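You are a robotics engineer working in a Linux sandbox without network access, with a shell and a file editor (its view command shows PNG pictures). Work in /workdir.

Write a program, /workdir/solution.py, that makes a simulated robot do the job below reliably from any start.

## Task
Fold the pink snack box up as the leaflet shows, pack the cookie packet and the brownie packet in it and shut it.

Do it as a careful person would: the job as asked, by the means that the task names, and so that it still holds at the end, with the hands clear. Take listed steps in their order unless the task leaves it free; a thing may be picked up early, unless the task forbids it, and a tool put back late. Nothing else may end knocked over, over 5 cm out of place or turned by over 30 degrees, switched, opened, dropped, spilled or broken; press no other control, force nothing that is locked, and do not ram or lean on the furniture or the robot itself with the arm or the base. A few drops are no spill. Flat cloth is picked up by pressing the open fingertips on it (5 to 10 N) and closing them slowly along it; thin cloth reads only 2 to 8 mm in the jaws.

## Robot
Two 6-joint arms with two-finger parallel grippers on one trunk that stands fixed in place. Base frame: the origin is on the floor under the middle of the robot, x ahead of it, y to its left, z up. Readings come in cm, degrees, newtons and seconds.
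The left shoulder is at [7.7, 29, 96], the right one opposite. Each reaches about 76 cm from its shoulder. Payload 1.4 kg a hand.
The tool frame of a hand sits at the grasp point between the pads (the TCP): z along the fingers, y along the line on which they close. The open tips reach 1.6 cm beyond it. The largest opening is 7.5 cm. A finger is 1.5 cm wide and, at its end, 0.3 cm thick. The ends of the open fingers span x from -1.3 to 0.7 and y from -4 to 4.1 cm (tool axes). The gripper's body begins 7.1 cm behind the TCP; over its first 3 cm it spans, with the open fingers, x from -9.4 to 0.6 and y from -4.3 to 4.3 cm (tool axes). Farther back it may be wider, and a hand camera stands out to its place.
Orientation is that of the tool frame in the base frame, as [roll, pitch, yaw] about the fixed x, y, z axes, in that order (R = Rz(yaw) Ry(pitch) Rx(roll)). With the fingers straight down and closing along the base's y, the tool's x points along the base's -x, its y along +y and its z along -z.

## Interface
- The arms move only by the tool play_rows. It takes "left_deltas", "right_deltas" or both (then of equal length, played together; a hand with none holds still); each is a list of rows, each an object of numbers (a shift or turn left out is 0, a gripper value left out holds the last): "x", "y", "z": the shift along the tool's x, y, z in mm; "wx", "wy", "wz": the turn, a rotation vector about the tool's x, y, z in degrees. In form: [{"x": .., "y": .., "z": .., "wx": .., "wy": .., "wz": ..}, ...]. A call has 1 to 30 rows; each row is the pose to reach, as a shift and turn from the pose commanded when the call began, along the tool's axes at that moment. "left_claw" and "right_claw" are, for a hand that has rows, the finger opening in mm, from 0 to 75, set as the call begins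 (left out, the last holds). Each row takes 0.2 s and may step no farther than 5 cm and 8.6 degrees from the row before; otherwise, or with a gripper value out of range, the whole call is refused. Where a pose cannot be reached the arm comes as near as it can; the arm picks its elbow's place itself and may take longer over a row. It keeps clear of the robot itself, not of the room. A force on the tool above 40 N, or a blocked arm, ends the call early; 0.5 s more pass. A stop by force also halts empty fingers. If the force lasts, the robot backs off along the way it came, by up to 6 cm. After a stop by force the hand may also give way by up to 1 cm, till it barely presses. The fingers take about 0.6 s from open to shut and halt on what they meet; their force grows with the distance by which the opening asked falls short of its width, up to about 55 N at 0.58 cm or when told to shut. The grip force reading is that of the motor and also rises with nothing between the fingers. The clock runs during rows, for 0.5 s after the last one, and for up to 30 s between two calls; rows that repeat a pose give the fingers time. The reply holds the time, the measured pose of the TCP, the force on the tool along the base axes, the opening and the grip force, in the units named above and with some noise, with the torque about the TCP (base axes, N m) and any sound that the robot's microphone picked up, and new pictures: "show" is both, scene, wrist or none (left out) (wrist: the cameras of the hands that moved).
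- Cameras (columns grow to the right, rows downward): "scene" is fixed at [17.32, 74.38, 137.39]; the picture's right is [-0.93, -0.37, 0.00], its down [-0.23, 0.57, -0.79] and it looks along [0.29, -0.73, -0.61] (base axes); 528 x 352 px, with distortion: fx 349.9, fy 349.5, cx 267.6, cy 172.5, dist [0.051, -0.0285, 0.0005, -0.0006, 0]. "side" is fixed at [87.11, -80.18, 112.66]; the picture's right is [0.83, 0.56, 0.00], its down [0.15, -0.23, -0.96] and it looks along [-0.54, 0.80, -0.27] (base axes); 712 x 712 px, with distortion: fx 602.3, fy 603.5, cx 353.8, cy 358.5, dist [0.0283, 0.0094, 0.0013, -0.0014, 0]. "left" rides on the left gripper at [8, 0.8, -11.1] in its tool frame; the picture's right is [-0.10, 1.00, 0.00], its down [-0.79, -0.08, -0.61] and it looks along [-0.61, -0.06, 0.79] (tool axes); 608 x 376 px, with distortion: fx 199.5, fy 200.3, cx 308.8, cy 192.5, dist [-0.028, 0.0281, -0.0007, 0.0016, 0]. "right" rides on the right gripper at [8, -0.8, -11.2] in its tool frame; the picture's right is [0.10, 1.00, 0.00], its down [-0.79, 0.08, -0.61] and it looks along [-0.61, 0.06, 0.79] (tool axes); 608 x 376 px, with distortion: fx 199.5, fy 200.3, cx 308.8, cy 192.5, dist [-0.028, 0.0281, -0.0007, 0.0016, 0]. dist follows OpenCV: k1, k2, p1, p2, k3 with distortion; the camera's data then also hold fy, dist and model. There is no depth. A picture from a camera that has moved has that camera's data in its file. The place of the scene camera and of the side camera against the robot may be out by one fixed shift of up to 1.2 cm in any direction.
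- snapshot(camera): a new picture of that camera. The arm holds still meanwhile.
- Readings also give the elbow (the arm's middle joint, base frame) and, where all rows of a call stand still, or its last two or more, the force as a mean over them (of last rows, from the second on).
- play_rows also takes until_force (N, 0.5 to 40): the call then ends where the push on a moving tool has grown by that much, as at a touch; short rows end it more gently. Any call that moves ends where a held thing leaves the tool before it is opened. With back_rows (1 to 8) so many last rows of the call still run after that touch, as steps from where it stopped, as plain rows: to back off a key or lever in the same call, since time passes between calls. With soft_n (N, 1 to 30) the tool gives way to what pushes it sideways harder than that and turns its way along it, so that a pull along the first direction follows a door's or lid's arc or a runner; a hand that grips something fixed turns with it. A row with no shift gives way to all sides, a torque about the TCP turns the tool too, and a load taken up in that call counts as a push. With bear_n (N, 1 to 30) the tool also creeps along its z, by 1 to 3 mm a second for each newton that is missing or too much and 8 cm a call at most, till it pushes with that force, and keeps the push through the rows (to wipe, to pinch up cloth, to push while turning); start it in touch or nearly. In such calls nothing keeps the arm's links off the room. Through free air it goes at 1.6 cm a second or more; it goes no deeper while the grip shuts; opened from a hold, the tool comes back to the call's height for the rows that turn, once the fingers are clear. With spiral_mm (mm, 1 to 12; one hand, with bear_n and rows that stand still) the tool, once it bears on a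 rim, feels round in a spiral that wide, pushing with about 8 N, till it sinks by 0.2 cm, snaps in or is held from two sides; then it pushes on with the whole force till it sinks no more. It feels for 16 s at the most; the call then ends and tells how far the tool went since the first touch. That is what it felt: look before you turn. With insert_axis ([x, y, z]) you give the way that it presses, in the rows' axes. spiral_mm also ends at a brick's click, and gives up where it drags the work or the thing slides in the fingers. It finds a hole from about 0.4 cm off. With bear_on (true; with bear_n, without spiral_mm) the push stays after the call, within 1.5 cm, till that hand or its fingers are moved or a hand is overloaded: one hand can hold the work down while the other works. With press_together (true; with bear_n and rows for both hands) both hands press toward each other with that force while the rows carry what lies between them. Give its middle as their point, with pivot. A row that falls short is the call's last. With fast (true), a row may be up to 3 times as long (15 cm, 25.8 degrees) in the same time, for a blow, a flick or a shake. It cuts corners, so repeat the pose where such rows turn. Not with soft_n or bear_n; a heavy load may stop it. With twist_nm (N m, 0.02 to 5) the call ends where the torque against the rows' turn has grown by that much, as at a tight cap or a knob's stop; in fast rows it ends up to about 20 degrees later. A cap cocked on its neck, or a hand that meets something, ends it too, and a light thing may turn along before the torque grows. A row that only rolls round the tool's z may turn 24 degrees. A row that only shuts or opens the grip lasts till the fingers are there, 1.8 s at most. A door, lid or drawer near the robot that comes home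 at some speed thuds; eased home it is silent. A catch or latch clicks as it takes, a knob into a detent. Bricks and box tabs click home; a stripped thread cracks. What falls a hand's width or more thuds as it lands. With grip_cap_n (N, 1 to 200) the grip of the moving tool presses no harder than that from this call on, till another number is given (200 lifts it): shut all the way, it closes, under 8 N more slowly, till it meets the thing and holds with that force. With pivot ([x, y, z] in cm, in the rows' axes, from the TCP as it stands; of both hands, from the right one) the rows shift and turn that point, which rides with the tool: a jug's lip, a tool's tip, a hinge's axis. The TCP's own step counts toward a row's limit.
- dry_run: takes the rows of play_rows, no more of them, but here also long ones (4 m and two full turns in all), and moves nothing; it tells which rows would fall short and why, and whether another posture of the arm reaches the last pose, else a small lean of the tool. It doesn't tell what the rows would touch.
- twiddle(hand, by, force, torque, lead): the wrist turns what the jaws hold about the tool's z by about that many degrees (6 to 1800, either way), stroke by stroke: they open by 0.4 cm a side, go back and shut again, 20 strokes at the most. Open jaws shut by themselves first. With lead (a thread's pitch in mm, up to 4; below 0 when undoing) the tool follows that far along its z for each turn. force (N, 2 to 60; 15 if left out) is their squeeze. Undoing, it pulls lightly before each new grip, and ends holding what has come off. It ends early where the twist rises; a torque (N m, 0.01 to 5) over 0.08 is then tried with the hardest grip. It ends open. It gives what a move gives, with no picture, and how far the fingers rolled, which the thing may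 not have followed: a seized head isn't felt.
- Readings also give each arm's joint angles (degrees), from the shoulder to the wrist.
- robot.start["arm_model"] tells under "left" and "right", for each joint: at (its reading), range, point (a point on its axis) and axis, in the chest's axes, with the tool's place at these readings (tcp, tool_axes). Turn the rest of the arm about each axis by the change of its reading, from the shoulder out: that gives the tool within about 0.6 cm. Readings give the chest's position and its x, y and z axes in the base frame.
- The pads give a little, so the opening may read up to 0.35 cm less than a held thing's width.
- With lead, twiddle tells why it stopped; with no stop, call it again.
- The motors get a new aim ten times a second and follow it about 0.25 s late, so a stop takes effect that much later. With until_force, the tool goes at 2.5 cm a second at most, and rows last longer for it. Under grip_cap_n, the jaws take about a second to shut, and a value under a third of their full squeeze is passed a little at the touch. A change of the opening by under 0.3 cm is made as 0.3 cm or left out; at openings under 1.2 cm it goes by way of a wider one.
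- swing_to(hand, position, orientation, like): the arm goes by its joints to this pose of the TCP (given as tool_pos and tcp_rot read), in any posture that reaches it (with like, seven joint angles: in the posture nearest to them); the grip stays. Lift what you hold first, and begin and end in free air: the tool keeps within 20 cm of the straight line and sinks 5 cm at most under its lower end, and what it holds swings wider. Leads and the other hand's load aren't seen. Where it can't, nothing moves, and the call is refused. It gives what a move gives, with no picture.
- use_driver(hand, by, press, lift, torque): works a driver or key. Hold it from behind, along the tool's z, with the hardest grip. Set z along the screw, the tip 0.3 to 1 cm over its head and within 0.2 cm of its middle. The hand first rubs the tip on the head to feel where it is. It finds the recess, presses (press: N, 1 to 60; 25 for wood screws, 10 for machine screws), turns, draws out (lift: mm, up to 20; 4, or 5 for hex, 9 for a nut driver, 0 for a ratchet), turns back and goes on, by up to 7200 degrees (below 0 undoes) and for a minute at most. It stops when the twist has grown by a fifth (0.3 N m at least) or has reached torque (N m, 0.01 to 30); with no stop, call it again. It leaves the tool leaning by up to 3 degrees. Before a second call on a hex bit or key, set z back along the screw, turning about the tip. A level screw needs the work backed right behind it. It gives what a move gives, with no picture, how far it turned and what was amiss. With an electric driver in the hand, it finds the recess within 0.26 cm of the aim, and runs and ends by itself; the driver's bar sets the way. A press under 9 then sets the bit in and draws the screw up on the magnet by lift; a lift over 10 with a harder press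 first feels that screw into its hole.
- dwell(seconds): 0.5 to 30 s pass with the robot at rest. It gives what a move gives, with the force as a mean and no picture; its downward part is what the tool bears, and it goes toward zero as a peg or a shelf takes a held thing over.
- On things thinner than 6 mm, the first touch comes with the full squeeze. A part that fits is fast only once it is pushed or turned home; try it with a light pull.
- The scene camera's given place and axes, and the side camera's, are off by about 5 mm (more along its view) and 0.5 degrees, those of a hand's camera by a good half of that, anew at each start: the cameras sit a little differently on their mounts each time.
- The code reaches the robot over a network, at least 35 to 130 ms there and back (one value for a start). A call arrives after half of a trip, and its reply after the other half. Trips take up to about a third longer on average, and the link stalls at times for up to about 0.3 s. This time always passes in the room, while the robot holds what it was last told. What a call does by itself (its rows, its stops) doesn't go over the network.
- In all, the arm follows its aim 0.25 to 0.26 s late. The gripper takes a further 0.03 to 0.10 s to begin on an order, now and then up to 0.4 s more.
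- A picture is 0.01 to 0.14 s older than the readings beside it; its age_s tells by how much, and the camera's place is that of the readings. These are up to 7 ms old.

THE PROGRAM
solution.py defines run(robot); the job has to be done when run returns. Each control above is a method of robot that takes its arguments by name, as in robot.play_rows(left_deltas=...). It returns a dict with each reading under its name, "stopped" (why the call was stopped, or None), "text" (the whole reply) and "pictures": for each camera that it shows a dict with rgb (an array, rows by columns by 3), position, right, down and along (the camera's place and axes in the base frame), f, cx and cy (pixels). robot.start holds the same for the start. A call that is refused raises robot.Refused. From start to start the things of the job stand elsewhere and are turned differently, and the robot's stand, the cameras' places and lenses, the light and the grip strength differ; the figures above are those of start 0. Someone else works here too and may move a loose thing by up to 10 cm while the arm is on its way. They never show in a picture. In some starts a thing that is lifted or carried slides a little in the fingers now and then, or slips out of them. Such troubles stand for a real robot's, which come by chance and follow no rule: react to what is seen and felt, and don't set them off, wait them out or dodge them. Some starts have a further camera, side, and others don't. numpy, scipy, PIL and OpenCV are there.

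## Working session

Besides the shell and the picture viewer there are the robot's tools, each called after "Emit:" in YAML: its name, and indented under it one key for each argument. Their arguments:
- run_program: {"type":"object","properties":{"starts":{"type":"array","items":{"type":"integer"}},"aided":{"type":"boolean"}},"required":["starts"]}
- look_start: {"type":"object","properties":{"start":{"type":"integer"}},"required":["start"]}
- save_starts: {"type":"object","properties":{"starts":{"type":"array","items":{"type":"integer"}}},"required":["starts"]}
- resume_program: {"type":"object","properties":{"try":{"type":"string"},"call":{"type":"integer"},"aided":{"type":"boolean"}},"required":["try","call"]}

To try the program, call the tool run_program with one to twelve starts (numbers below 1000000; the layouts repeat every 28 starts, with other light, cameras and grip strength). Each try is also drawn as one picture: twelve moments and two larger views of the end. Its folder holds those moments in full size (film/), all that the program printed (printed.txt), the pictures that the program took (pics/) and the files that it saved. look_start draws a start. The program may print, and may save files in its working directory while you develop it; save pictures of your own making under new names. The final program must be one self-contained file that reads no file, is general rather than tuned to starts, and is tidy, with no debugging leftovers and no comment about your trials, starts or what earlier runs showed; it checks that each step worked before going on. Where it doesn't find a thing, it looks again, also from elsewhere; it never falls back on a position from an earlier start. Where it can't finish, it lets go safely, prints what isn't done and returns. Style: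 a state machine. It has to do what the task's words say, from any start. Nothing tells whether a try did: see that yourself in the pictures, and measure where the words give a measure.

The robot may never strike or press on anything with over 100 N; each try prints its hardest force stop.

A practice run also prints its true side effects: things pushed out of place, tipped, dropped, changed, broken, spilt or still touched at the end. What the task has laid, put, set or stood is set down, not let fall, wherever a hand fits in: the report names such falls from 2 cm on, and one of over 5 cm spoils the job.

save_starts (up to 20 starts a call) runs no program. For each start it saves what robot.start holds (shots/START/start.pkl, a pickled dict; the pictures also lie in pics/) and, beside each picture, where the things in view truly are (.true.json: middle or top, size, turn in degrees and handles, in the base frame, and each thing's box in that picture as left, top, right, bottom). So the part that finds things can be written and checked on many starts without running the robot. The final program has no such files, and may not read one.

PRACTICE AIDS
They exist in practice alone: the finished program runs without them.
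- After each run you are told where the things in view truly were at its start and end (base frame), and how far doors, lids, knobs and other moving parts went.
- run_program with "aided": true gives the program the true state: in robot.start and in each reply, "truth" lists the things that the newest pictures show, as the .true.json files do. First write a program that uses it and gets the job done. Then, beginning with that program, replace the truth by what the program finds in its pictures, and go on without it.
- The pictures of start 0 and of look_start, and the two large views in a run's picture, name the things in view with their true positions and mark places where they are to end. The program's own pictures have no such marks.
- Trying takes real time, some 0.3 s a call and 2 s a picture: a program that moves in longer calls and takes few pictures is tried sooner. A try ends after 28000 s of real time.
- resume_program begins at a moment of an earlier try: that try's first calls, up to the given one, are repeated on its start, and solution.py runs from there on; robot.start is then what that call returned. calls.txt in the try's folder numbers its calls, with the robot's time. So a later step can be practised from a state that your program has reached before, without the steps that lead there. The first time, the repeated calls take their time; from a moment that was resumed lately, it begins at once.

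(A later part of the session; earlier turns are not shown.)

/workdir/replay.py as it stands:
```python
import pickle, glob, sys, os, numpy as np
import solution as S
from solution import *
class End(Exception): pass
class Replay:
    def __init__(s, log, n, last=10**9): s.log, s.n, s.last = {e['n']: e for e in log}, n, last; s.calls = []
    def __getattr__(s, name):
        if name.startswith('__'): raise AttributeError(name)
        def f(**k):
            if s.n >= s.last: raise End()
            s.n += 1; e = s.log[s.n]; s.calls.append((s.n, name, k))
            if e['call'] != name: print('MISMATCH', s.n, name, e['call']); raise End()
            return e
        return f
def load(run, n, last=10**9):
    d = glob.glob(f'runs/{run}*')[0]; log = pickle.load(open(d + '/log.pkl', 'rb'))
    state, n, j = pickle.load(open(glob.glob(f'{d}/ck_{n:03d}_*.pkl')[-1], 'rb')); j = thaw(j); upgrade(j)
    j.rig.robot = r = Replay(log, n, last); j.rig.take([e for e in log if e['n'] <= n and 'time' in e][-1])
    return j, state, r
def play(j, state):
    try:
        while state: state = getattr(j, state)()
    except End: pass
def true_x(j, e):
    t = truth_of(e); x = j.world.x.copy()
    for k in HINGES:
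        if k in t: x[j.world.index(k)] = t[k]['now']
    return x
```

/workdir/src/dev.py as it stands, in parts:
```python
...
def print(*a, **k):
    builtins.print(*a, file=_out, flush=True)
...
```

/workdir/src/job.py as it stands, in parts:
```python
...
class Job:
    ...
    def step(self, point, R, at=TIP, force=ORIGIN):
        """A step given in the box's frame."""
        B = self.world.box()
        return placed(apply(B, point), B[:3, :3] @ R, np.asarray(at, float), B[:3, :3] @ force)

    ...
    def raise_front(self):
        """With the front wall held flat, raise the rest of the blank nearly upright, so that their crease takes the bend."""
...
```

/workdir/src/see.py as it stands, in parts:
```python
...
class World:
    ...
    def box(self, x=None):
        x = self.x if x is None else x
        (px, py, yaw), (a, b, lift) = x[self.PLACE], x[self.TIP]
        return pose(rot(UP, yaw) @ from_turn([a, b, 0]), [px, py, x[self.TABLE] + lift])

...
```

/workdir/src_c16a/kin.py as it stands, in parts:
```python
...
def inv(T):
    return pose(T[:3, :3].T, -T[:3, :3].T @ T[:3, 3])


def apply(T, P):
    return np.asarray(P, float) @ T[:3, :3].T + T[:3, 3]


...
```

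```bash
cd /workdir; cat > t45.py <<'E'
from replay import *
for run,n in (('039_start85',109),('039_start92',None),('039_start97',None),('039_start110',None)):
    import re
    n=n or [int(re.findall(r'ck_(\d+)',f)[0]) for f in glob.glob(f'runs/{run}*/ck_*raise_front.pkl')][0]
    j,st,r=load(run,n)
    def press(side,step,*a): print(run,j.rig.table.edge,apply(step.T,step.at),apply(inv(j.world.box())@step.T,step.at),step.T[:3,2]); raise End()
    j.press=press; play(j,st)
E
python3 t45.py; tail -1 fk/1.txt
```

```text
039_start85 29.0 [33.08 28.13 76.12] [-3.07 -8.85 -0.67] [ 0.4  -0.15 -0.91]
039_start92 35.0 [39.34 23.26 76.11] [-3.08 -8.86 -0.76] [ 0.4  -0.14 -0.91]
039_start97 35.0 [39.79 22.68 75.97] [-3.09 -8.87 -0.7 ] [ 0.42 -0.01 -0.91]
039_start110 31.0 [35.18 26.78 75.9 ] [-3.07 -8.84 -0.59] [ 0.39 -0.16 -0.91]
time 674 calls 356
```

Emit:
run_program:
  starts: [113,117,130,132,138,121,127,131,136,137,124,133]
  aided: true

```text
start 113: the program ran to its end; ended at 624 s after 227 calls; force stops 0; side effects: none; picture: runs/040_start113/film.png
truly, at the start (base frame, cm): pink snack box middle [52.3, 18.4, 76.1], turned 7.0 degrees; cookie packet middle [49.4, -10.4, 77.6], turned 112.0 degrees; pink snack box inside top [52.2, 18.8, 76.3], turned 7.0 degrees; brownie packet middle [46.2, -2.2, 77.6], turned 112.0 degrees; pink snack box left inner wall middle [35.0, 16.3, 76.1], turned to 0.0 degrees (shut 90.0, open 0.0); pink snack box left wall top middle [37.9, 16.7, 76.1], turned to 0.0 degrees (shut 90.0, open 0.0); pink snack box left outer wall middle [40.9, 17.0, 76.1], turned to 0.0 degrees (shut 90.0, open 0.0); pink snack box left back ear middle [40.1, 25.7, 76.1], turned to 0.0 degrees (shut 90.0, open 0.0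); pink snack box left front ear middle [42.2, 8.4, 76.1], turned to -0.0 degrees (shut 90.0, open 0.0); pink snack box left lid wing middle [40.6, 34.7, 76.1], turned to 0.0 degrees (shut 90.0, open 0.0); pink snack box back wall middle [51.2, 27.2, 76.1], turned to -0.0 degrees (shut 90.0, open 0.0); pink snack box front wall middle [53.4, 9.7, 76.1], turned to 0.0 degrees (shut 90.0, open 0.0); pink snack box lid middle [50.2, 35.7, 76.1], turned to 0.0 degrees (shut 90.0, open 0.0); pink snack box tuck flap middle [49.2, 43.9, 76.1], turned to -0.0 degrees (shut 90.0, open 0.0); snack board middle [47.8, -6.3, 76.3], turned 112.0 degrees; pink snack box right back ear middle [62.3, 28.4, 76.1], turned to 0.0 degrees (shut 90.0, open 0.0)
truly, at the end (base frame, cm): pink snack box middle [42.0, 13.9, 76.1], turned -98.0 degrees; cookie packet middle [49.4, -10.4, 77.6], turned 112.0 degrees; pink snack box inside top [42.4, 13.9, 76.3], turned -98.0 degrees; brownie packet middle [46.2, -2.2, 77.6], turned 112.0 degrees; pink snack box left front ear middle [37.8, 22.9, 79.8], turned to 93.7 degrees (shut 90.0, open 0.0); pink snack box left inner wall middle [44.4, 31.2, 76.2], turned to 0.4 degrees (shut 90.0, open 0.0); pink snack box left wall top middle [44.0, 28.3, 76.2], turned to -0.2 degrees (shut 90.0, open 0.0); pink snack box left lid wing middle [49.9, 22.6, 87.6], turned to -0.7 degrees (shut 90.0, open 0.0); pink snack box left outer wall middle [43.6, 25.3, 76.2], turned to 0.5 degrees (shut 90.0, open 0.0); pink snack box left back ear middle [46.7, 21.8, 78.8], turned to 91.9 degrees (shut 90.0, open 0.0); snack board middle [47.8, -6.3, 76.3], turned 112.0 degrees; pink snack box right wall top middle [40.4, 1.8, 80.6], turned to 25.1 degrees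 (shut 90.0, open 0.0); pink snack box front wall middle [34.4, 15.0, 78.3], turned to 53.5 degrees (shut 90.0, open 0.0); pink snack box right inner wall middle [40.7, 3.9, 82.4], turned to 70.2 degrees (shut 90.0, open 0.0); pink snack box right lid wing middle [47.3, 3.5, 87.6], turned to 0.5 degrees (shut 90.0, open 0.0); pink snack box tuck flap middle [48.9, 13.0, 95.7], turned to -0.2 degrees (shut 90.0, open 0.0)
truly, parts that move: pink snack box left inner wall turns from 90 (shut) to 0 (open) degrees: 0 at the start, 0 to 0.7 on the way, 0.4 at the end; pink snack box left wall top turns from 90 (shut) to 0 (open) degrees: 0 at the start, -0.6 to 0.6 on the way, -0.2 at the end; pink snack box left outer wall turns from 90 (shut) to 0 (open) degrees: 0 at the start, -0.2 to 9.7 on the way, 0.5 at the end; pink snack box left back ear turns from 90 (shut) to 0 (open) degrees: 0 at the start, -57.1 to 159.1 on the way, 91.9 at the end; pink snack box left front ear turns from 90 (shut) to 0 (open) degrees: -0 at the start, -0 to 162.3 on the way, 93.7 at the end; pink snack box left lid wing turns from 90 (shut) to 0 (open) degrees: 0 at the start, -1 to 0 on the way, -0.7 at the end; pink snack box back wall turns from 90 (shut) to 0 (open) degrees: -0 at the start, -0.2 to 155.6 on the way, 87.7 at the end; pink snack box front wall turns from 90 (shut) to 0 (open) degrees: 0 at the start, -3.2 to 92.1 on the way, 53.5 at the end

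start 117: the program ran to its end; ended at 1560 s after 580 calls; force stops 0; side effects: none; picture: runs/040_start117/film.png
truly, at the start (base frame, cm): pink snack box middle [54.2, 29.5, 76.1], turned 158.0 degrees; cookie packet middle [50.5, -5.0, 77.6], turned -96.0 degrees; pink snack box inside top [54.1, 29.1, 76.3], turned 158.0 degrees; brownie packet middle [49.5, -13.7, 77.6], turned -96.0 degrees; pink snack box right inner wall middle [38.1, 36.0, 76.1], turned to 0.0 degrees (shut 90.0, open 0.0); pink snack box right wall top middle [40.8, 34.9, 76.1], turned to 0.0 degrees (shut 90.0, open 0.0); pink snack box right front ear middle [47.1, 41.7, 76.1], turned to -0.0 degrees (shut 90.0, open 0.0); pink snack box right outer wall middle [43.6, 33.8, 76.1], turned to 0.0 degrees (shut 90.0, open 0.0); pink snack box right back ear middle [40.6, 25.6, 76.1], turned to 0.0 degrees (shut 90.0, open 0.0); snack board middle [50.0, -9.4, 76.3], turned -96.0 degrees; pink snack box right lid wing middle [38.7, 16.7, 76.1], turned to 0.0 degrees (shut 90.0, open 0.0); pink snack box front wall middle [57.5, 37.6, 76.1], turned to 0.0 degrees (shut 90.0, open 0.0)
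truly, at the end (base frame, cm): pink snack box middle [39.4, 9.9, 76.1], turned -84.0 degrees; cookie packet middle [39.7, 13.1, 77.3], turned -85.0 degrees; pink snack box inside top [39.8, 9.9, 76.3], turned -84.0 degrees; pink snack box left wall top middle [38.6, 18.3, 81.5], turned to 82.9 degrees (shut 90.0, open 0.0); pink snack box left outer wall middle [38.5, 18.7, 78.8], turned to 89.5 degrees (shut 90.0, open 0.0); pink snack box left front ear middle [35.1, 18.0, 78.7], turned to 89.5 degrees (shut 90.0, open 0.0); pink snack box left inner wall middle [38.6, 18.0, 78.9], turned to 96.2 degrees (shut 90.0, open 0.0); pink snack box left lid wing middle [38.6, 17.1, 79.3], turned to 103.3 degrees (shut 90.0, open 0.0); pink snack box left back ear middle [41.9, 18.7, 78.6], turned to 89.5 degrees (shut 90.0, open 0.0); snack board middle [50.0, -9.4, 76.3], turned -96.0 degrees; pink snack box right wall top middle [40.3, 1.4, 81.5], turned to 82.3 degrees (shut 90.0, open 0.0); pink snack box right front ear middle [36.9, 1.0, 78.7], turned to 89.5 degrees (shut 90.0, open 0.0); pink snack box lid middle [39.5, 9.9, 81.2], turned to 91.1 degrees (shut 90.0, open 0.0); pink snack box right outer wall middle [40.4, 1.1, 78.8], turned to 89.5 degrees (shut 90.0, open 0.0); pink snack box right inner wall middle [40.3, 1.8, 78.9], turned to 96.9 degrees (shut 90.0, open 0.0); pink snack box front wall middle [33.3, 9.2, 78.8], turned to 89.3 degrees (shut 90.0, open 0.0)
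truly, parts that move: pink snack box right inner wall turns from 90 (shut) to 0 (open) degrees: 0 at the start, 0 to 111.6 on the way, 96.9 at the end; pink snack box right wall top turns from 90 (shut) to 0 (open) degrees: 0 at the start, -0.1 to 98.4 on the way, 82.3 at the end; pink snack box right front ear turns from 90 (shut) to 0 (open) degrees: -0 at the start, -0 to 160.6 on the way, 89.5 at the end; pink snack box right outer wall turns from 90 (shut) to 0 (open) degrees: 0 at the start, 0 to 90.5 on the way, 89.5 at the end; pink snack box right back ear turns from 90 (shut) to 0 (open) degrees: 0 at the start, -51.3 to 157.3 on the way, 89.6 at the end; pink snack box right lid wing turns from 90 (shut) to 0 (open) degrees: 0 at the start, 0 to 172 on the way, 97.6 at the end; pink snack box front wall turns from 90 (shut) to 0 (open) degrees: 0 at the start, -3.5 to 91.7 on the way, 89.3 at the end; pink snack box back wall turns from 90 (shut) to 0 (open) degrees: -0 at the start, -0.2 to 154.8 on the way, 91 at the end

start 130: the program ran to its end; ended at 1326 s after 484 calls; force stops 0; side effects: none; picture: runs/040_start130/film.png
truly, at the start (base frame, cm): pink snack box middle [40.6, 29.6, 76.2], turned -74.0 degrees; cookie packet middle [42.7, -6.7, 77.6], turned -154.0 degrees; pink snack box inside top [41.0, 29.7, 76.3], turned -74.0 degrees; brownie packet middle [34.8, -10.5, 77.6], turned -154.0 degrees; pink snack box front wall middle [32.2, 27.1, 76.2], turned to 0.0 degrees (shut 90.0, open 0.0); pink snack box right front ear middle [35.4, 16.4, 76.2], turned to 0.1 degrees (shut 90.0, open 0.0); pink snack box right outer wall middle [43.9, 18.6, 76.2], turned to -0.0 degrees (shut 90.0, open 0.0);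 pink snack box left front ear middle [29.1, 37.9, 76.2], turned to -0.0 degrees (shut 90.0, open 0.0); pink snack box right wall top middle [44.7, 15.7, 76.2], turned to 0.0 degrees (shut 90.0, open 0.0); pink snack box left outer wall middle [37.4, 40.7, 76.2], turned to 0.0 degrees (shut 90.0, open 0.0); pink snack box right inner wall middle [45.5, 12.9, 76.2], turned to 0.0 degrees (shut 90.0, open 0.0); pink snack box back wall middle [49.1, 32.1, 76.2], turned to -0.0 degrees (shut 90.0, open 0.0); pink snack box left wall top middle [36.5, 43.5, 76.2], turned to 0.0 degrees (shut 90.0, open 0.0); pink snack box right back ear middle [52.1, 21.3, 76.2], turned to 0.0 degrees (shut 90.0, open 0.0); pink snack box left inner wall middle [35.7, 46.3, 76.2], turned to 0.0 degrees (shut 90.0, open 0.0); pink snack box left back ear middle [45.8, 42.8, 76.2], turned to 0.0 degrees (shut 90.0, open 0.0)
truly, at the end (base frame, cm): pink snack box middle [38.9, 11.3, 76.1], turned -91.0 degrees; cookie packet middle [39.4, 7.8, 77.3], turned 89.0 degrees; pink snack box inside top [39.3, 11.3, 76.3], turned -91.0 degrees; brownie packet middle [39.6, 14.6, 77.3], turned 93.0 degrees; pink snack box left lid wing middle [39.2, 18.6, 84.1], turned to 103.0 degrees (shut 90.0, open 0.0); pink snack box left wall top middle [39.0, 19.8, 81.5], turned to 85.7 degrees (shut 90.0, open 0.0); pink snack box left front ear middle [35.6, 19.9, 78.7], turned to 89.5 degrees (shut 90.0, open 0.0); pink snack box left outer wall middle [39.0, 20.2, 78.8], turned to 89.5 degrees (shut 90.0, open 0.0); pink snack box left inner wall middle [39.0, 19.5, 78.9], turned to 93.5 degrees (shut 90.0, open 0.0); snack board middle [38.9, -8.8, 76.3], turned -154.0 degrees; pink snack box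 left back ear middle [42.4, 19.8, 78.6], turned to 89.5 degrees (shut 90.0, open 0.0); pink snack box tuck flap middle [33.8, 11.4, 88.7], turned to 57.8 degrees (shut 90.0, open 0.0); pink snack box lid middle [40.5, 11.3, 85.4], turned to 47.7 degrees (shut 90.0, open 0.0); pink snack box front wall middle [32.8, 11.4, 78.8], turned to 90.5 degrees (shut 90.0, open 0.0); pink snack box right lid wing middle [39.0, 3.9, 84.1], turned to 98.4 degrees (shut 90.0, open 0.0); pink snack box right wall top middle [38.8, 2.8, 81.5], turned to 85.5 degrees (shut 90.0, open 0.0)
truly, parts that move: pink snack box front wall turns from 90 (shut) to 0 (open) degrees: 0 at the start, -3.3 to 91.4 on the way, 90.5 at the end; pink snack box right front ear turns from 90 (shut) to 0 (open) degrees: 0.1 at the start, 0.1 to 165 on the way, 89.5 at the end; pink snack box right outer wall turns from 90 (shut) to 0 (open) degrees: -0 at the start, -0 to 90.6 on the way, 89.5 at the end; pink snack box left front ear turns from 90 (shut) to 0 (open) degrees: -0 at the start, -0 to 160.2 on the way, 89.5 at the end; pink snack box right wall top turns from 90 (shut) to 0 (open) degrees: 0 at the start, 0 to 98.5 on the way, 85.5 at the end; pink snack box left outer wall turns from 90 (shut) to 0 (open) degrees: 0 at the start, -0.2 to 90.5 on the way, 89.5 at the end; pink snack box right inner wall turns from 90 (shut) to 0 (open) degrees: 0 at the start, 0 to 109.7 on the way, 93.7 at the end; pink snack box back wall turns from 90 (shut) to 0 (open) degrees: -0 at the start, -0.2 to 152.6 on the way, 90.8 at the end

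start 132: the program ran to its end; ended at 1327 s after 419 calls; force stops 0; side effects: none; picture: runs/040_start132/film.png
truly, at the start (base frame, cm): pink snack box middle [41.9, 23.5, 76.1], turned -87.0 degrees; cookie packet middle [41.1, -12.8, 77.6], turned 103.0 degrees; pink snack box inside top [42.3, 23.5, 76.3], turned -87.0 degrees; brownie packet middle [39.1, -4.2, 77.6], turned 103.0 degrees; pink snack box front wall middle [33.1, 23.0, 76.1], turned to 0.0 degrees (shut 90.0, open 0.0); pink snack box right front ear middle [33.8, 11.8, 76.1], turned to -0.0 degrees (shut 90.0, open 0.0); pink snack box left front ear middle [32.6, 34.2, 76.1], turned to -0.0 degrees (shut 90.0, open 0.0); pink snack box right outer wall middle [42.5, 12.0, 76.1], turned to 0.0 degrees (shut 90.0, open 0.0); pink snack box right wall top middle [42.7, 9.1, 76.1], turned to 0.0 degrees (shut 90.0, open 0.0); pink snack box left outer wall middle [41.2, 35.0, 76.1], turned to 0.0 degrees (shut 90.0, open 0.0); pink snack box back wall middle [50.7, 24.0, 76.1], turned to -0.0 degrees (shut 90.0, open 0.0); pink snack box right inner wall middle [42.9, 6.1, 76.1], turned to 0.0 degrees (shut 90.0, open 0.0); pink snack box left wall top middle [41.0, 38.0, 76.1], turned to 0.0 degrees (shut 90.0, open 0.0); pink snack box right back ear middle [51.2, 12.8, 76.1], turned to 0.0 degrees (shut 90.0, open 0.0); pink snack box left inner wall middle [40.9, 40.9, 76.1], turned to 0.0 degrees (shut 90.0, open 0.0); pink snack box left back ear middle [49.9, 35.2, 76.1], turned to 0.0 degrees (shut 90.0, open 0.0)
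truly, at the end (base frame, cm): pink snack box middle [39.2, 8.8, 76.1], turned -80.0 degrees; cookie packet middle [40.2, 5.3, 77.3], turned 99.0 degrees; pink snack box inside top [39.6, 8.9, 76.3], turned -80.0 degrees; brownie packet middle [39.2, 11.9, 77.3], turned 102.0 degrees; snack board middle [40.2, -9.0, 76.3], turned 102.0 degrees; pink snack box left wall top middle [37.7, 17.2, 81.5], turned to 83.5 degrees (shut 90.0, open 0.0); pink snack box left outer wall middle [37.6, 17.5, 78.8], turned to 89.5 degrees (shut 90.0, open 0.0); pink snack box left front ear middle [34.3, 16.6, 78.7], turned to 89.5 degrees (shut 90.0, open 0.0); pink snack box left inner wall middle [37.8, 16.8, 78.9], turned to 95.7 degrees (shut 90.0, open 0.0); pink snack box left back ear middle [41.1, 17.8, 78.7], turned to 89.5 degrees (shut 90.0, open 0.0); pink snack box left lid wing middle [37.9, 16.0, 79.4], turned to 103.1 degrees (shut 90.0, open 0.0); pink snack box right front ear middle [37.4, -0.2, 78.7], turned to 89.5 degrees (shut 90.0, open 0.0); pink snack box right wall top middle [40.8, 0.5, 81.5], turned to 83.6 degrees (shut 90.0, open 0.0); pink snack box right outer wall middle [40.9, 0.1, 78.8], turned to 89.5 degrees (shut 90.0, open 0.0); pink snack box right inner wall middle [40.7, 0.8, 78.9], turned to 95.6 degrees (shut 90.0, open 0.0); pink snack box right lid wing middle [40.6, 1.5, 79.3], turned to 98.7 degrees (shut 90.0, open 0.0)
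truly, parts that move: pink snack box front wall turns from 90 (shut) to 0 (open) degrees: 0 at the start, -3.4 to 91.8 on the way, 89.8 at the end; pink snack box right front ear turns from 90 (shut) to 0 (open) degrees: -0 at the start, -0 to 162.9 on the way, 89.5 at the end; pink snack box left front ear turns from 90 (shut) to 0 (open) degrees: -0 at the start, -0 to 156.6 on the way, 89.5 at the end; pink snack box right outer wall turns from 90 (shut) to 0 (open) degrees: 0 at the start, -0.2 to 90.6 on the way, 89.5 at the end; pink snack box right wall top turns from 90 (shut) to 0 (open) degrees: 0 at the start, 0 to 93.2 on the way, 83.6 at the end; pink snack box left outer wall turns from 90 (shut) to 0 (open) degrees: 0 at the start, -0.1 to 90.5 on the way, 89.5 at the end; pink snack box back wall turns from 90 (shut) to 0 (open) degrees: -0 at the start, -0.2 to 154.9 on the way, 90.5 at the end; pink snack box right inner wall turns from 90 (shut) to 0 (open) degrees: 0 at the start, 0 to 110.4 on the way, 95.6 at the end

start 138: the program ran to its end; ended at 1243 s after 416 calls; force stops 0; side effects: none; picture: runs/040_start138/film.png
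truly, at the start (base frame, cm): pink snack box middle [46.4, 28.1, 76.1], turned -104.0 degrees; cookie packet middle [41.0, -8.9, 77.6], turned 25.0 degrees; pink snack box inside top [46.8, 28.0, 76.3], turned -104.0 degrees; brownie packet middle [49.0, -5.1, 77.6], turned 25.0 degrees; pink snack box front wall middle [37.9, 30.1, 76.1], turned to 0.0 degrees (shut 90.0, open 0.0); pink snack box right front ear middle [35.4, 19.2, 76.1], turned to -0.0 degrees (shut 90.0, open 0.0); pink snack box right outer wall middle [43.7, 16.9, 76.1], turned to 0.0 degrees (shut 90.0, open 0.0); pink snack box right wall top middle [43.0, 14.0, 76.1], turned to 0.0 degrees (shut 90.0, open 0.0); pink snack box left front ear middle [40.6, 41.0, 76.1], turned to -0.0 degrees (shut 90.0, open 0.0); pink snack box right inner wall middle [42.4, 11.1, 76.1], turned to 0.0 degrees (shut 90.0, open 0.0); pink snack box left outer wall middle [49.1, 39.3, 76.1], turned to 0.0 degrees (shut 90.0, open 0.0); pink snack box back wall middle [55.0, 26.0, 76.1], turned to -0.0 degrees (shut 90.0, open 0.0); pink snack box right back ear middle [52.2, 15.1, 76.1], turned to 0.0 degrees (shut 90.0, open 0.0); pink snack box left wall top middle [49.8, 42.2, 76.1], turned to 0.0 degrees (shut 90.0, open 0.0); pink snack box left inner wall middle [50.5, 45.0, 76.1], turned to 0.0 degrees (shut 90.0, open 0.0); pink snack box left back ear middle [57.5, 36.9, 76.1], turned to 0.0 degrees (shut 90.0, open 0.0)
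truly, at the end (base frame, cm): pink snack box middle [39.5, 14.3, 76.1], turned -78.0 degrees; cookie packet middle [40.8, 11.0, 77.3], turned -72.0 degrees; pink snack box inside top [39.8, 14.4, 76.3], turned -78.0 degrees; brownie packet middle [39.0, 17.1, 77.3], turned 105.0 degrees; pink snack box left wall top middle [37.6, 22.6, 81.5], turned to 84.7 degrees (shut 90.0, open 0.0); pink snack box left outer wall middle [37.6, 22.9, 78.8], turned to 89.5 degrees (shut 90.0, open 0.0); pink snack box left front ear middle [34.3, 21.9, 78.7], turned to 89.5 degrees (shut 90.0, open 0.0); pink snack box left inner wall middle [37.7, 22.2, 78.9], turned to 94.5 degrees (shut 90.0, open 0.0); pink snack box left lid wing middle [37.9, 21.4, 79.3], turned to 103.3 degrees (shut 90.0, open 0.0); pink snack box left back ear middle [40.9, 23.3, 78.6], turned to 89.5 degrees (shut 90.0, open 0.0); snack board middle [45.3, -7.4, 76.3], turned 24.0 degrees; pink snack box lid middle [39.5, 14.3, 81.2], turned to 91.5 degrees (shut 90.0, open 0.0); pink snack box front wall middle [33.4, 13.0, 78.8], turned to 89.7 degrees (shut 90.0, open 0.0); pink snack box tuck flap middle [33.7, 13.0, 78.7], turned to 88.0 degrees (shut 90.0, open 0.0); pink snack box back wall middle [45.4, 15.6, 78.8], turned to 90.7 degrees (shut 90.0, open 0.0); pink snack box right front ear middle [37.9, 5.2, 78.7], turned to 89.5 degrees (shut 90.0, open 0.0)
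truly, parts that move: pink snack box front wall turns from 90 (shut) to 0 (open) degrees: 0 at the start, -3.5 to 90.6 on the way, 89.7 at the end; pink snack box right front ear turns from 90 (shut) to 0 (open) degrees: -0 at the start, -0 to 162.4 on the way, 89.5 at the end; pink snack box right outer wall turns from 90 (shut) to 0 (open) degrees: 0 at the start, 0 to 90.6 on the way, 89.5 at the end; pink snack box right wall top turns from 90 (shut) to 0 (open) degrees: 0 at the start, 0 to 98.4 on the way, 86.3 at the end; pink snack box left front ear turns from 90 (shut) to 0 (open) degrees: -0 at the start, -0 to 157.2 on the way, 89.5 at the end; pink snack box right inner wall turns from 90 (shut) to 0 (open) degrees: 0 at the start, 0 to 110.1 on the way, 92.9 at the end; pink snack box left outer wall turns from 90 (shut) to 0 (open) degrees: 0 at the start, -6.7 to 90.5 on the way, 89.5 at the end; pink snack box back wall turns from 90 (shut) to 0 (open) degrees: -0 at the start, -0.3 to 148.3 on the way, 90.7 at the end

start 121: the program ran to its end; ended at 672 s after 243 calls; force stops 0; side effects: none; picture: runs/040_start121/film.png
truly, at the start (base frame, cm): pink snack box middle [46.0, 13.7, 76.1], turned 51.0 degrees; cookie packet middle [55.0, -12.1, 77.6], turned 179.0 degrees; pink snack box inside top [45.7, 14.0, 76.3], turned 51.0 degrees; brownie packet middle [46.2, -11.9, 77.6], turned 179.0 degrees; pink snack box tuck flap middle [25.9, 29.8, 76.1], turned to 0.0 degrees (shut 90.0, open 0.0); pink snack box right lid wing middle [38.2, 32.3, 76.1], turned to 0.0 degrees (shut 90.0, open 0.0); pink snack box lid middle [32.3, 24.6, 76.1], turned to 0.0 degrees (shut 90.0, open 0.0); pink snack box right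 back ear middle [46.2, 27.9, 76.1], turned to 0.0 degrees (shut 90.0, open 0.0); pink snack box left lid wing middle [26.2, 17.2, 76.1], turned to 0.0 degrees (shut 90.0, open 0.0); pink snack box back wall middle [39.1, 19.2, 76.1], turned to -0.0 degrees (shut 90.0, open 0.0)
truly, at the end (base frame, cm): pink snack box middle [40.2, 11.3, 76.1], turned -106.0 degrees; cookie packet middle [55.0, -12.1, 77.6], turned 179.0 degrees; pink snack box inside top [40.6, 11.2, 76.3], turned -106.0 degrees; brownie packet middle [46.2, -11.9, 77.6], turned 179.0 degrees; pink snack box left front ear middle [37.1, 20.6, 79.8], turned to 97.2 degrees (shut 90.0, open 0.0); pink snack box left inner wall middle [44.8, 28.1, 76.2], turned to 0.5 degrees (shut 90.0, open 0.0); pink snack box right lid wing middle [44.0, 0.3, 87.6], turned to 17.6 degrees (shut 90.0, open 0.0); pink snack box right wall top middle [36.9, -0.5, 80.6], turned to 23.6 degrees (shut 90.0, open 0.0); pink snack box left wall top middle [44.1, 25.3, 76.2], turned to -0.2 degrees (shut 90.0, open 0.0); pink snack box right inner wall middle [37.5, 1.6, 82.4], turned to 71.4 degrees (shut 90.0, open 0.0); snack board middle [50.6, -12.0, 76.3], turned 179.0 degrees; pink snack box left outer wall middle [43.3, 22.4, 76.2], turned to 0.5 degrees (shut 90.0, open 0.0); pink snack box left lid wing middle [49.7, 18.7, 87.6], turned to -0.8 degrees (shut 90.0, open 0.0); pink snack box right outer wall middle [37.4, 1.2, 78.2], turned to 51.4 degrees (shut 90.0, open 0.0); pink snack box left back ear middle [46.0, 18.5, 78.9], turned to 90.2 degrees (shut 90.0, open 0.0); pink snack box right front ear middle [32.6, 4.6, 79.8], turned to 89.5 degrees (shut 90.0, open 0.0)
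truly, parts that move: pink snack box tuck flap turns from 90 (shut) to 0 (open) degrees: 0 at the start, -0.4 to 0 on the way, -0.3 at the end; pink snack box right lid wing turns from 90 (shut) to 0 (open) degrees: 0 at the start, 0 to 46.5 on the way, 17.6 at the end; pink snack box lid turns from 90 (shut) to 0 (open) degrees: 0 at the start, -0.8 to 6.1 on the way, -0.4 at the end; pink snack box right back ear turns from 90 (shut) to 0 (open) degrees: 0 at the start, -73.5 to 161 on the way, 87.6 at the end; pink snack box left lid wing turns from 90 (shut) to 0 (open) degrees: 0 at the start, -1.2 to 0.1 on the way, -0.8 at the end; pink snack box back wall turns from 90 (shut) to 0 (open) degrees: -0 at the start, -1 to 160.9 on the way, 84.8 at the end; pink snack box right wall top turns from 90 (shut) to 0 (open) degrees: 0 at the start, 0 to 70.3 on the way, 23.6 at the end; pink snack box right outer wall turns from 90 (shut) to 0 (open) degrees: 0 at the start, 0 to 90.7 on the way, 51.4 at the end

start 127: the program ran to its end; ended at 1365 s after 475 calls; force stops 0; side effects: none; picture: runs/040_start127/film.png
truly, at the start (base frame, cm): pink snack box middle [40.6, 13.0, 76.1], turned -116.0 degrees; cookie packet middle [44.5, -20.7, 77.6], turned 40.0 degrees; pink snack box inside top [41.0, 12.9, 76.3], turned -116.0 degrees; brownie packet middle [51.3, -15.1, 77.6], turned 40.0 degrees; pink snack box front wall middle [32.7, 16.8, 76.1], turned to 0.0 degrees (shut 90.0, open 0.0); pink snack box right front ear middle [27.9, 6.7, 76.1], turned to -0.0 degrees (shut 90.0, open 0.0); pink snack box right outer wall middle [35.6, 2.7, 76.1], turned to 0.0 degrees (shut 90.0, open 0.0); pink snack box right wall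 top middle [34.3, 0.0, 76.1], turned to 0.0 degrees (shut 90.0, open 0.0); pink snack box right inner wall middle [33.1, -2.7, 76.1], turned to 0.0 degrees (shut 90.0, open 0.0); pink snack box left front ear middle [37.6, 26.9, 76.1], turned to -0.0 degrees (shut 90.0, open 0.0); pink snack box back wall middle [48.5, 9.2, 76.1], turned to -0.0 degrees (shut 90.0, open 0.0); pink snack box right back ear middle [43.6, -0.8, 76.1], turned to 0.0 degrees (shut 90.0, open 0.0); pink snack box left outer wall middle [45.6, 23.4, 76.1], turned to 0.0 degrees (shut 90.0, open 0.0); pink snack box left wall top middle [46.8, 26.1, 76.1], turned to 0.0 degrees (shut 90.0, open 0.0); pink snack box left back ear middle [53.3, 19.4, 76.1], turned to 0.0 degrees (shut 90.0, open 0.0); pink snack box left inner wall middle [48.1, 28.8, 76.1], turned to 0.0 degrees (shut 90.0, open 0.0)
truly, at the end (base frame, cm): pink snack box middle [37.6, 4.3, 76.1], turned -87.0 degrees; pink snack box inside top [38.0, 4.3, 76.3], turned -87.0 degrees; brownie packet middle [38.1, 7.4, 77.3], turned 95.0 degrees; pink snack box right wall top middle [38.1, -4.2, 81.5], turned to 82.7 degrees (shut 90.0, open 0.0); snack board middle [47.9, -17.9, 76.3], turned 40.0 degrees; pink snack box right front ear middle [34.7, -4.4, 78.7], turned to 89.5 degrees (shut 90.0, open 0.0); pink snack box right outer wall middle [38.2, -4.6, 78.8], turned to 89.5 degrees (shut 90.0, open 0.0); pink snack box right inner wall middle [38.1, -3.9, 78.9], turned to 96.5 degrees (shut 90.0, open 0.0); pink snack box right lid wing middle [38.0, -3.1, 79.3], turned to 98.6 degrees (shut 90.0, open 0.0); pink snack box right back ear middle [41.5, -4.0, 78.6], turned to 89.5 degrees (shut 90.0, open 0.0);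 pink snack box lid middle [37.7, 4.3, 81.2], turned to 91.5 degrees (shut 90.0, open 0.0); pink snack box front wall middle [31.5, 3.9, 78.8], turned to 89.7 degrees (shut 90.0, open 0.0); pink snack box tuck flap middle [31.8, 3.9, 78.7], turned to 88.0 degrees (shut 90.0, open 0.0); pink snack box left wall top middle [37.1, 12.8, 81.5], turned to 84.6 degrees (shut 90.0, open 0.0); pink snack box left front ear middle [33.7, 12.6, 78.7], turned to 89.5 degrees (shut 90.0, open 0.0); pink snack box left outer wall middle [37.1, 13.1, 78.8], turned to 89.5 degrees (shut 90.0, open 0.0)
truly, parts that move: pink snack box front wall turns from 90 (shut) to 0 (open) degrees: 0 at the start, -3.4 to 91.5 on the way, 89.7 at the end; pink snack box right front ear turns from 90 (shut) to 0 (open) degrees: -0 at the start, -0 to 162.3 on the way, 89.5 at the end; pink snack box right outer wall turns from 90 (shut) to 0 (open) degrees: 0 at the start, 0 to 90.5 on the way, 89.5 at the end; pink snack box right wall top turns from 90 (shut) to 0 (open) degrees: 0 at the start, 0 to 98.4 on the way, 82.7 at the end; pink snack box right inner wall turns from 90 (shut) to 0 (open) degrees: 0 at the start, 0 to 109.9 on the way, 96.5 at the end; pink snack box left front ear turns from 90 (shut) to 0 (open) degrees: -0 at the start, -0 to 156 on the way, 89.5 at the end; pink snack box back wall turns from 90 (shut) to 0 (open) degrees: -0 at the start, -0.3 to 154.7 on the way, 90.7 at the end; pink snack box right back ear turns from 90 (shut) to 0 (open) degrees: 0 at the start, -51.4 to 156.2 on the way, 89.5 at the end

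start 131: the program ran to its end; ended at 1294 s after 465 calls; force stops 0; side effects: none; picture: runs/040_start131/film.png
truly, at the start (base frame, cm): pink snack box middle [44.9, 19.0, 76.1], turned -65.0 degrees; cookie packet middle [59.3, -5.5, 77.6], turned -164.0 degrees; pink snack box inside top [45.2, 19.2, 76.3], turned -65.0 degrees; brownie packet middle [50.9, -8.0, 77.6], turned -164.0 degrees; pink snack box left front ear middle [32.3, 25.5, 76.1], turned to -0.0 degrees (shut 90.0, open 0.0); pink snack box left outer wall middle [40.0, 29.4, 76.1], turned to 0.0 degrees (shut 90.0, open 0.0); pink snack box front wall middle [36.9, 15.3, 76.1], turned to 0.0 degrees (shut 90.0, open 0.0); pink snack box left wall top middle [38.7, 32.1, 76.1], turned to 0.0 degrees (shut 90.0, open 0.0); pink snack box left inner wall middle [37.5, 34.8, 76.1], turned to 0.0 degrees (shut 90.0, open 0.0); pink snack box left back ear middle [48.0, 32.8, 76.1], turned to 0.0 degrees (shut 90.0, open 0.0); pink snack box back wall middle [52.8, 22.8, 76.1], turned to -0.0 degrees (shut 90.0, open 0.0); pink snack box right front ear middle [41.8, 5.2, 76.1], turned to -0.0 degrees (shut 90.0, open 0.0); pink snack box right outer wall middle [49.7, 8.6, 76.1], turned to 0.0 degrees (shut 90.0, open 0.0); pink snack box right wall top middle [51.0, 5.9, 76.1], turned to 0.0 degrees (shut 90.0, open 0.0); pink snack box left lid wing middle [56.7, 35.2, 76.1], turned to 0.0 degrees (shut 90.0, open 0.0); pink snack box right back ear middle [57.5, 12.5, 76.1], turned to 0.0 degrees (shut 90.0, open 0.0)
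truly, at the end (base frame, cm): pink snack box middle [42.5, 19.7, 76.1], turned -79.0 degrees; cookie packet middle [42.2, 23.0, 77.3], turned -78.0 degrees; pink snack box inside top [42.9, 19.8, 76.3], turned -79.0 degrees; brownie packet middle [43.6, 16.7, 77.3], turned 102.0 degrees; pink snack box left wall top middle [40.8, 28.1, 81.5], turned to 81.9 degrees (shut 90.0, open 0.0); pink snack box left front ear middle [37.4, 27.4, 78.7], turned to 89.5 degrees (shut 90.0, open 0.0); pink snack box left outer wall middle [40.7, 28.4, 78.8], turned to 89.5 degrees (shut 90.0, open 0.0); pink snack box left lid wing middle [40.9, 26.8, 79.9], turned to 103.2 degrees (shut 90.0, open 0.0); pink snack box left inner wall middle [40.9, 27.7, 78.9], turned to 97.3 degrees (shut 90.0, open 0.0); pink snack box left back ear middle [44.2, 28.8, 78.7], turned to 89.5 degrees (shut 90.0, open 0.0); pink snack box lid middle [42.7, 19.8, 81.8], turned to 86.6 degrees (shut 90.0, open 0.0); pink snack box tuck flap middle [36.8, 18.6, 79.9], turned to 92.6 degrees (shut 90.0, open 0.0); pink snack box front wall middle [36.5, 18.5, 78.8], turned to 89.6 degrees (shut 90.0, open 0.0); pink snack box back wall middle [48.5, 21.0, 78.8], turned to 90.0 degrees (shut 90.0, open 0.0); pink snack box right lid wing middle [43.8, 12.6, 79.9], turned to 102.9 degrees (shut 90.0, open 0.0); snack board middle [55.2, -6.8, 76.3], turned -164.0 degrees
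truly, parts that move: pink snack box left front ear turns from 90 (shut) to 0 (open) degrees: -0 at the start, -0 to 163.2 on the way, 89.5 at the end; pink snack box left outer wall turns from 90 (shut) to 0 (open) degrees: 0 at the start, -0.1 to 90.6 on the way, 89.5 at the end; pink snack box front wall turns from 90 (shut) to 0 (open) degrees: 0 at the start, -3.9 to 92.2 on the way, 89.6 at the end; pink snack box left wall top turns from 90 (shut) to 0 (open) degrees: 0 at the start, -0.7 to 98.4 on the way, 81.9 at the end; pink snack box left inner wall turns from 90 (shut) to 0 (open) degrees: 0 at the start, 0 to 107.8 on the way, 97.3 at the end; pink snack box left back ear turns from 90 (shut) to 0 (open) degrees: 0 at the start, -57.1 to 163.2 on the way, 89.5 at the end; pink snack box back wall turns from 90 (shut) to 0 (open) degrees: -0 at the start, -0.6 to 155.7 on the way, 90 at the end; pink snack box right front ear turns from 90 (shut) to 0 (open) degrees: -0 at the start, -0 to 163.7 on the way, 89.5 at the end

start 136: the program ran to its end; ended at 1187 s after 420 calls; force stops 0; side effects: none; picture: runs/040_start136/film.png
truly, at the start (base frame, cm): pink snack box middle [40.9, 20.8, 76.1], turned -99.0 degrees; cookie packet middle [47.9, -12.9, 77.6], turned -119.0 degrees; pink snack box inside top [41.3, 20.7, 76.3], turned -99.0 degrees; brownie packet middle [43.6, -20.5, 77.6], turned -119.0 degrees; pink snack box front wall middle [32.2, 22.1, 76.1], turned to 0.0 degrees (shut 90.0, open 0.0); pink snack box left front ear middle [34.1, 33.2, 76.1], turned to -0.0 degrees (shut 90.0, open 0.0); pink snack box left outer wall middle [42.7, 32.1, 76.1], turned to 0.0 degrees (shut 90.0, open 0.0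); pink snack box right front ear middle [30.6, 11.0, 76.1], turned to -0.0 degrees (shut 90.0, open 0.0); pink snack box left wall top middle [43.1, 35.1, 76.1], turned to 0.0 degrees (shut 90.0, open 0.0); pink snack box right outer wall middle [39.1, 9.4, 76.1], turned to 0.0 degrees (shut 90.0, open 0.0); pink snack box back wall middle [49.6, 19.4, 76.1], turned to -0.0 degrees (shut 90.0, open 0.0); pink snack box left inner wall middle [43.6, 38.0, 76.1], turned to 0.0 degrees (shut 90.0, open 0.0); pink snack box left back ear middle [51.2, 30.5, 76.1], turned to 0.0 degrees (shut 90.0, open 0.0); pink snack box right wall top middle [38.7, 6.5, 76.1], turned to 0.0 degrees (shut 90.0, open 0.0); pink snack box right back ear middle [47.7, 8.4, 76.1], turned to 0.0 degrees (shut 90.0, open 0.0); pink snack box right inner wall middle [38.2, 3.6, 76.1], turned to 0.0 degrees (shut 90.0, open 0.0)
truly, at the end (base frame, cm): pink snack box middle [40.4, 3.6, 76.1], turned -69.0 degrees; cookie packet middle [42.4, 0.7, 77.3], turned -67.0 degrees; pink snack box inside top [40.8, 3.7, 76.3], turned -69.0 degrees; brownie packet middle [40.0, 6.4, 77.3], turned -65.0 degrees; snack board middle [45.8, -16.7, 76.3], turned -119.0 degrees; pink snack box right front ear middle [40.2, -5.6, 78.7], turned to 89.5 degrees (shut 90.0, open 0.0); pink snack box right wall top middle [43.5, -4.4, 81.5], turned to 85.1 degrees (shut 90.0, open 0.0); pink snack box right outer wall middle [43.6, -4.7, 78.8], turned to 89.5 degrees (shut 90.0, open 0.0); pink snack box right inner wall middle [43.3, -4.0, 78.9], turned to 94.1 degrees (shut 90.0, open 0.0); pink snack box right lid wing middle [43.0, -3.3, 79.3], turned to 98.4 degrees (shut 90.0, open 0.0); pink snack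 box front wall middle [34.7, 1.4, 78.8], turned to 89.4 degrees (shut 90.0, open 0.0); pink snack box tuck flap middle [35.0, 1.5, 78.7], turned to 88.4 degrees (shut 90.0, open 0.0); pink snack box right back ear middle [46.6, -3.1, 78.6], turned to 89.5 degrees (shut 90.0, open 0.0); pink snack box left wall top middle [37.4, 11.6, 81.5], turned to 85.8 degrees (shut 90.0, open 0.0); pink snack box lid middle [40.5, 3.6, 81.2], turned to 91.1 degrees (shut 90.0, open 0.0); pink snack box left outer wall middle [37.3, 11.9, 78.8], turned to 89.5 degrees (shut 90.0, open 0.0)
truly, parts that move: pink snack box front wall turns from 90 (shut) to 0 (open) degrees: 0 at the start, -3.3 to 91.4 on the way, 89.4 at the end; pink snack box left front ear turns from 90 (shut) to 0 (open) degrees: -0 at the start, -0 to 163.9 on the way, 89.7 at the end; pink snack box left outer wall turns from 90 (shut) to 0 (open) degrees: 0 at the start, -0.1 to 90.6 on the way, 89.5 at the end; pink snack box right front ear turns from 90 (shut) to 0 (open) degrees: -0 at the start, -0 to 167.8 on the way, 89.5 at the end; pink snack box left wall top turns from 90 (shut) to 0 (open) degrees: 0 at the start, -0.6 to 98.7 on the way, 85.8 at the end; pink snack box right outer wall turns from 90 (shut) to 0 (open) degrees: 0 at the start, 0 to 90.7 on the way, 89.5 at the end; pink snack box back wall turns from 90 (shut) to 0 (open) degrees: -0 at the start, -0.2 to 151.3 on the way, 91 at the end; pink snack box left inner wall turns from 90 (shut) to 0 (open) degrees: 0 at the start, 0 to 108.9 on the way, 93.4 at the end

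start 137: the program ran to its end; ended at 1013 s after 368 calls; force stops 0; side effects: none; picture: runs/040_start137/film.png
truly, at the start (base frame, cm): pink snack box middle [45.2, 7.1, 76.1], turned -106.0 degrees; cookie packet middle [60.1, -20.4, 77.6], turned -130.0 degrees; pink snack box inside top [45.6, 7.0, 76.3], turned -106.0 degrees; brownie packet middle [54.5, -27.2, 77.6], turned -130.0 degrees; pink snack box front wall middle [36.8, 9.5, 76.1], turned to 0.0 degrees (shut 90.0, open 0.0); pink snack box left front ear middle [39.9, 20.3, 76.1], turned to -0.0 degrees (shut 90.0, open 0.0); pink snack box right front ear middle [33.8, -1.3, 76.1], turned to -0.0 degrees (shut 90.0, open 0.0); pink snack box left outer wall middle [48.3, 18.2, 76.1], turned to 0.0 degrees (shut 90.0, open 0.0); pink snack box right outer wall middle [42.1, -3.9, 76.1], turned to 0.0 degrees (shut 90.0, open 0.0); pink snack box left wall top middle [49.2, 21.1, 76.1], turned to 0.0 degrees (shut 90.0, open 0.0); pink snack box right wall top middle [41.2, -6.8, 76.1], turned to 0.0 degrees (shut 90.0, open 0.0); pink snack box left inner wall middle [50.0, 23.9, 76.1], turned to 0.0 degrees (shut 90.0, open 0.0); pink snack box right inner wall middle [40.4, -9.6, 76.1], turned to 0.0 degrees (shut 90.0, open 0.0); pink snack box back wall middle [53.7, 4.7, 76.1], turned to -0.0 degrees (shut 90.0, open 0.0); pink snack box left back ear middle [56.6, 15.5, 76.1], turned to 0.0 degrees (shut 90.0, open 0.0); pink snack box right back ear middle [50.5, -6.0, 76.1], turned to 0.0 degrees (shut 90.0, open 0.0)
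truly, at the end (base frame, cm): pink snack box middle [41.3, 6.0, 76.1], turned -83.0 degrees; cookie packet middle [41.9, 2.8, 77.3], turned -82.0 degrees; pink snack box inside top [41.7, 6.1, 76.3], turned -83.0 degrees; brownie packet middle [41.6, 9.2, 77.3], turned -86.0 degrees; pink snack box right wall top middle [42.4, -2.4, 81.5], turned to 85.0 degrees (shut 90.0, open 0.0); pink snack box right front ear middle [39.0, -2.8, 78.7], turned to 89.5 degrees (shut 90.0, open 0.0); pink snack box right outer wall middle [42.4, -2.7, 78.8], turned to 89.5 degrees (shut 90.0, open 0.0); pink snack box right inner wall middle [42.4, -2.0, 78.9], turned to 94.2 degrees (shut 90.0, open 0.0); pink snack box right lid wing middle [42.2, -1.3, 79.3], turned to 99.4 degrees (shut 90.0, open 0.0); pink snack box right back ear middle [45.8, -2.0, 78.6], turned to 89.5 degrees (shut 90.0, open 0.0); pink snack box left wall top middle [40.2, 14.5, 81.5], turned to 85.4 degrees (shut 90.0, open 0.0); snack board middle [57.3, -23.8, 76.3], turned -130.0 degrees; pink snack box left front ear middle [36.8, 14.0, 78.7], turned to 89.5 degrees (shut 90.0, open 0.0); pink snack box left outer wall middle [40.2, 14.8, 78.8], turned to 89.5 degrees (shut 90.0, open 0.0); pink snack box left inner wall middle [40.3, 14.1, 78.9], turned to 93.8 degrees (shut 90.0, open 0.0); pink snack box left lid wing middle [40.3, 13.2, 79.3], turned to 103.2 degrees (shut 90.0, open 0.0)
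truly, parts that move: pink snack box front wall turns from 90 (shut) to 0 (open) degrees: 0 at the start, -3.4 to 91.7 on the way, 89.3 at the end; pink snack box left front ear turns from 90 (shut) to 0 (open) degrees: -0 at the start, -0 to 160.2 on the way, 89.5 at the end; pink snack box right front ear turns from 90 (shut) to 0 (open) degrees: -0 at the start, -0 to 163 on the way, 89.5 at the end; pink snack box left outer wall turns from 90 (shut) to 0 (open) degrees: 0 at the start, -0.1 to 90.6 on the way, 89.5 at the end; pink snack box right outer wall turns from 90 (shut) to 0 (open) degrees: 0 at the start, 0 to 90.6 on the way, 89.5 at the end; pink snack box left wall top turns from 90 (shut) to 0 (open) degrees: 0 at the start, -0.7 to 98.4 on the way, 85.4 at the end; pink snack box right wall top turns from 90 (shut) to 0 (open) degrees: 0 at the start, 0 to 98.4 on the way, 85 at the end; pink snack box left inner wall turns from 90 (shut) to 0 (open) degrees: 0 at the start, 0 to 110.8 on the way, 93.8 at the end

start 124: the program ran to its end; ended at 1178 s after 418 calls; force stops 0; side effects: none; picture: runs/040_start124/film.png
truly, at the start (base frame, cm): pink snack box middle [38.5, 26.9, 76.1], turned -112.0 degrees; cookie packet middle [36.8, -6.4, 77.6], turned -17.0 degrees; pink snack box inside top [38.8, 26.8, 76.3], turned -112.0 degrees; brownie packet middle [45.2, -9.0, 77.6], turned -17.0 degrees; pink snack box front wall middle [30.3, 30.2, 76.1], turned to 0.0 degrees (shut 90.0, open 0.0); pink snack box left front ear middle [34.6, 40.6, 76.1], turned to -0.0 degrees (shut 90.0, open 0.0); pink snack box right front ear middle [26.2, 19.8, 76.1], turned to -0.0 degrees (shut 90.0, open 0.0); pink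 snack box left outer wall middle [42.8, 37.6, 76.1], turned to 0.0 degrees (shut 90.0, open 0.0); pink snack box left wall top middle [43.9, 40.4, 76.1], turned to 0.0 degrees (shut 90.0, open 0.0); pink snack box right outer wall middle [34.1, 16.3, 76.1], turned to 0.0 degrees (shut 90.0, open 0.0); pink snack box back wall middle [46.6, 23.6, 76.1], turned to -0.0 degrees (shut 90.0, open 0.0); pink snack box left inner wall middle [45.0, 43.1, 76.1], turned to 0.0 degrees (shut 90.0, open 0.0); pink snack box right wall top middle [33.0, 13.5, 76.1], turned to 0.0 degrees (shut 90.0, open 0.0); pink snack box left back ear middle [50.7, 34.1, 76.1], turned to 0.0 degrees (shut 90.0, open 0.0); pink snack box right inner wall middle [31.9, 10.8, 76.1], turned to 0.0 degrees (shut 90.0, open 0.0); pink snack box right back ear middle [42.3, 13.3, 76.1], turned to 0.0 degrees (shut 90.0, open 0.0)
truly, at the end (base frame, cm): pink snack box middle [39.8, 12.6, 76.1], turned -85.0 degrees; cookie packet middle [40.1, 9.1, 77.3], turned -85.0 degrees; pink snack box inside top [40.2, 12.6, 76.3], turned -85.0 degrees; brownie packet middle [40.0, 15.7, 77.3], turned -80.0 degrees; pink snack box left wall top middle [39.1, 21.0, 81.5], turned to 88.9 degrees (shut 90.0, open 0.0); pink snack box left front ear middle [35.7, 20.8, 78.7], turned to 89.5 degrees (shut 90.0, open 0.0); pink snack box left outer wall middle [39.1, 21.4, 78.8], turned to 89.5 degrees (shut 90.0, open 0.0); pink snack box left inner wall middle [39.1, 20.7, 78.9], turned to 90.3 degrees (shut 90.0, open 0.0); pink snack box left lid wing middle [39.2, 19.8, 79.5], turned to 103.2 degrees (shut 90.0, open 0.0); pink snack box left back ear middle [42.6, 21.3, 78.7], turned to 89.5 degrees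 (shut 90.0, open 0.0); snack board middle [40.9, -7.8, 76.3], turned -16.0 degrees; pink snack box lid middle [40.0, 12.6, 81.4], turned to 91.1 degrees (shut 90.0, open 0.0); pink snack box tuck flap middle [34.0, 12.1, 79.0], turned to 88.2 degrees (shut 90.0, open 0.0); pink snack box front wall middle [33.7, 12.0, 78.8], turned to 89.3 degrees (shut 90.0, open 0.0); pink snack box back wall middle [46.0, 13.1, 78.8], turned to 89.7 degrees (shut 90.0, open 0.0); pink snack box right wall top middle [40.5, 4.1, 81.5], turned to 86.0 degrees (shut 90.0, open 0.0)
truly, parts that move: pink snack box front wall turns from 90 (shut) to 0 (open) degrees: 0 at the start, -3.5 to 90.4 on the way, 89.3 at the end; pink snack box left front ear turns from 90 (shut) to 0 (open) degrees: -0 at the start, -0 to 162.4 on the way, 89.5 at the end; pink snack box right front ear turns from 90 (shut) to 0 (open) degrees: -0 at the start, -0 to 163.1 on the way, 89.5 at the end; pink snack box left outer wall turns from 90 (shut) to 0 (open) degrees: 0 at the start, -0.1 to 90.6 on the way, 89.5 at the end; pink snack box left wall top turns from 90 (shut) to 0 (open) degrees: 0 at the start, -0.7 to 98.8 on the way, 88.9 at the end; pink snack box right outer wall turns from 90 (shut) to 0 (open) degrees: 0 at the start, 0 to 90.6 on the way, 89.5 at the end; pink snack box back wall turns from 90 (shut) to 0 (open) degrees: -0 at the start, -0.3 to 151.9 on the way, 89.7 at the end; pink snack box left inner wall turns from 90 (shut) to 0 (open) degrees: 0 at the start, 0 to 107.6 on the way, 90.3 at the end

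start 133: the program ran to its end; ended at 1058 s after 378 calls; force stops 0; side effects: none; picture: runs/040_start133/film.png
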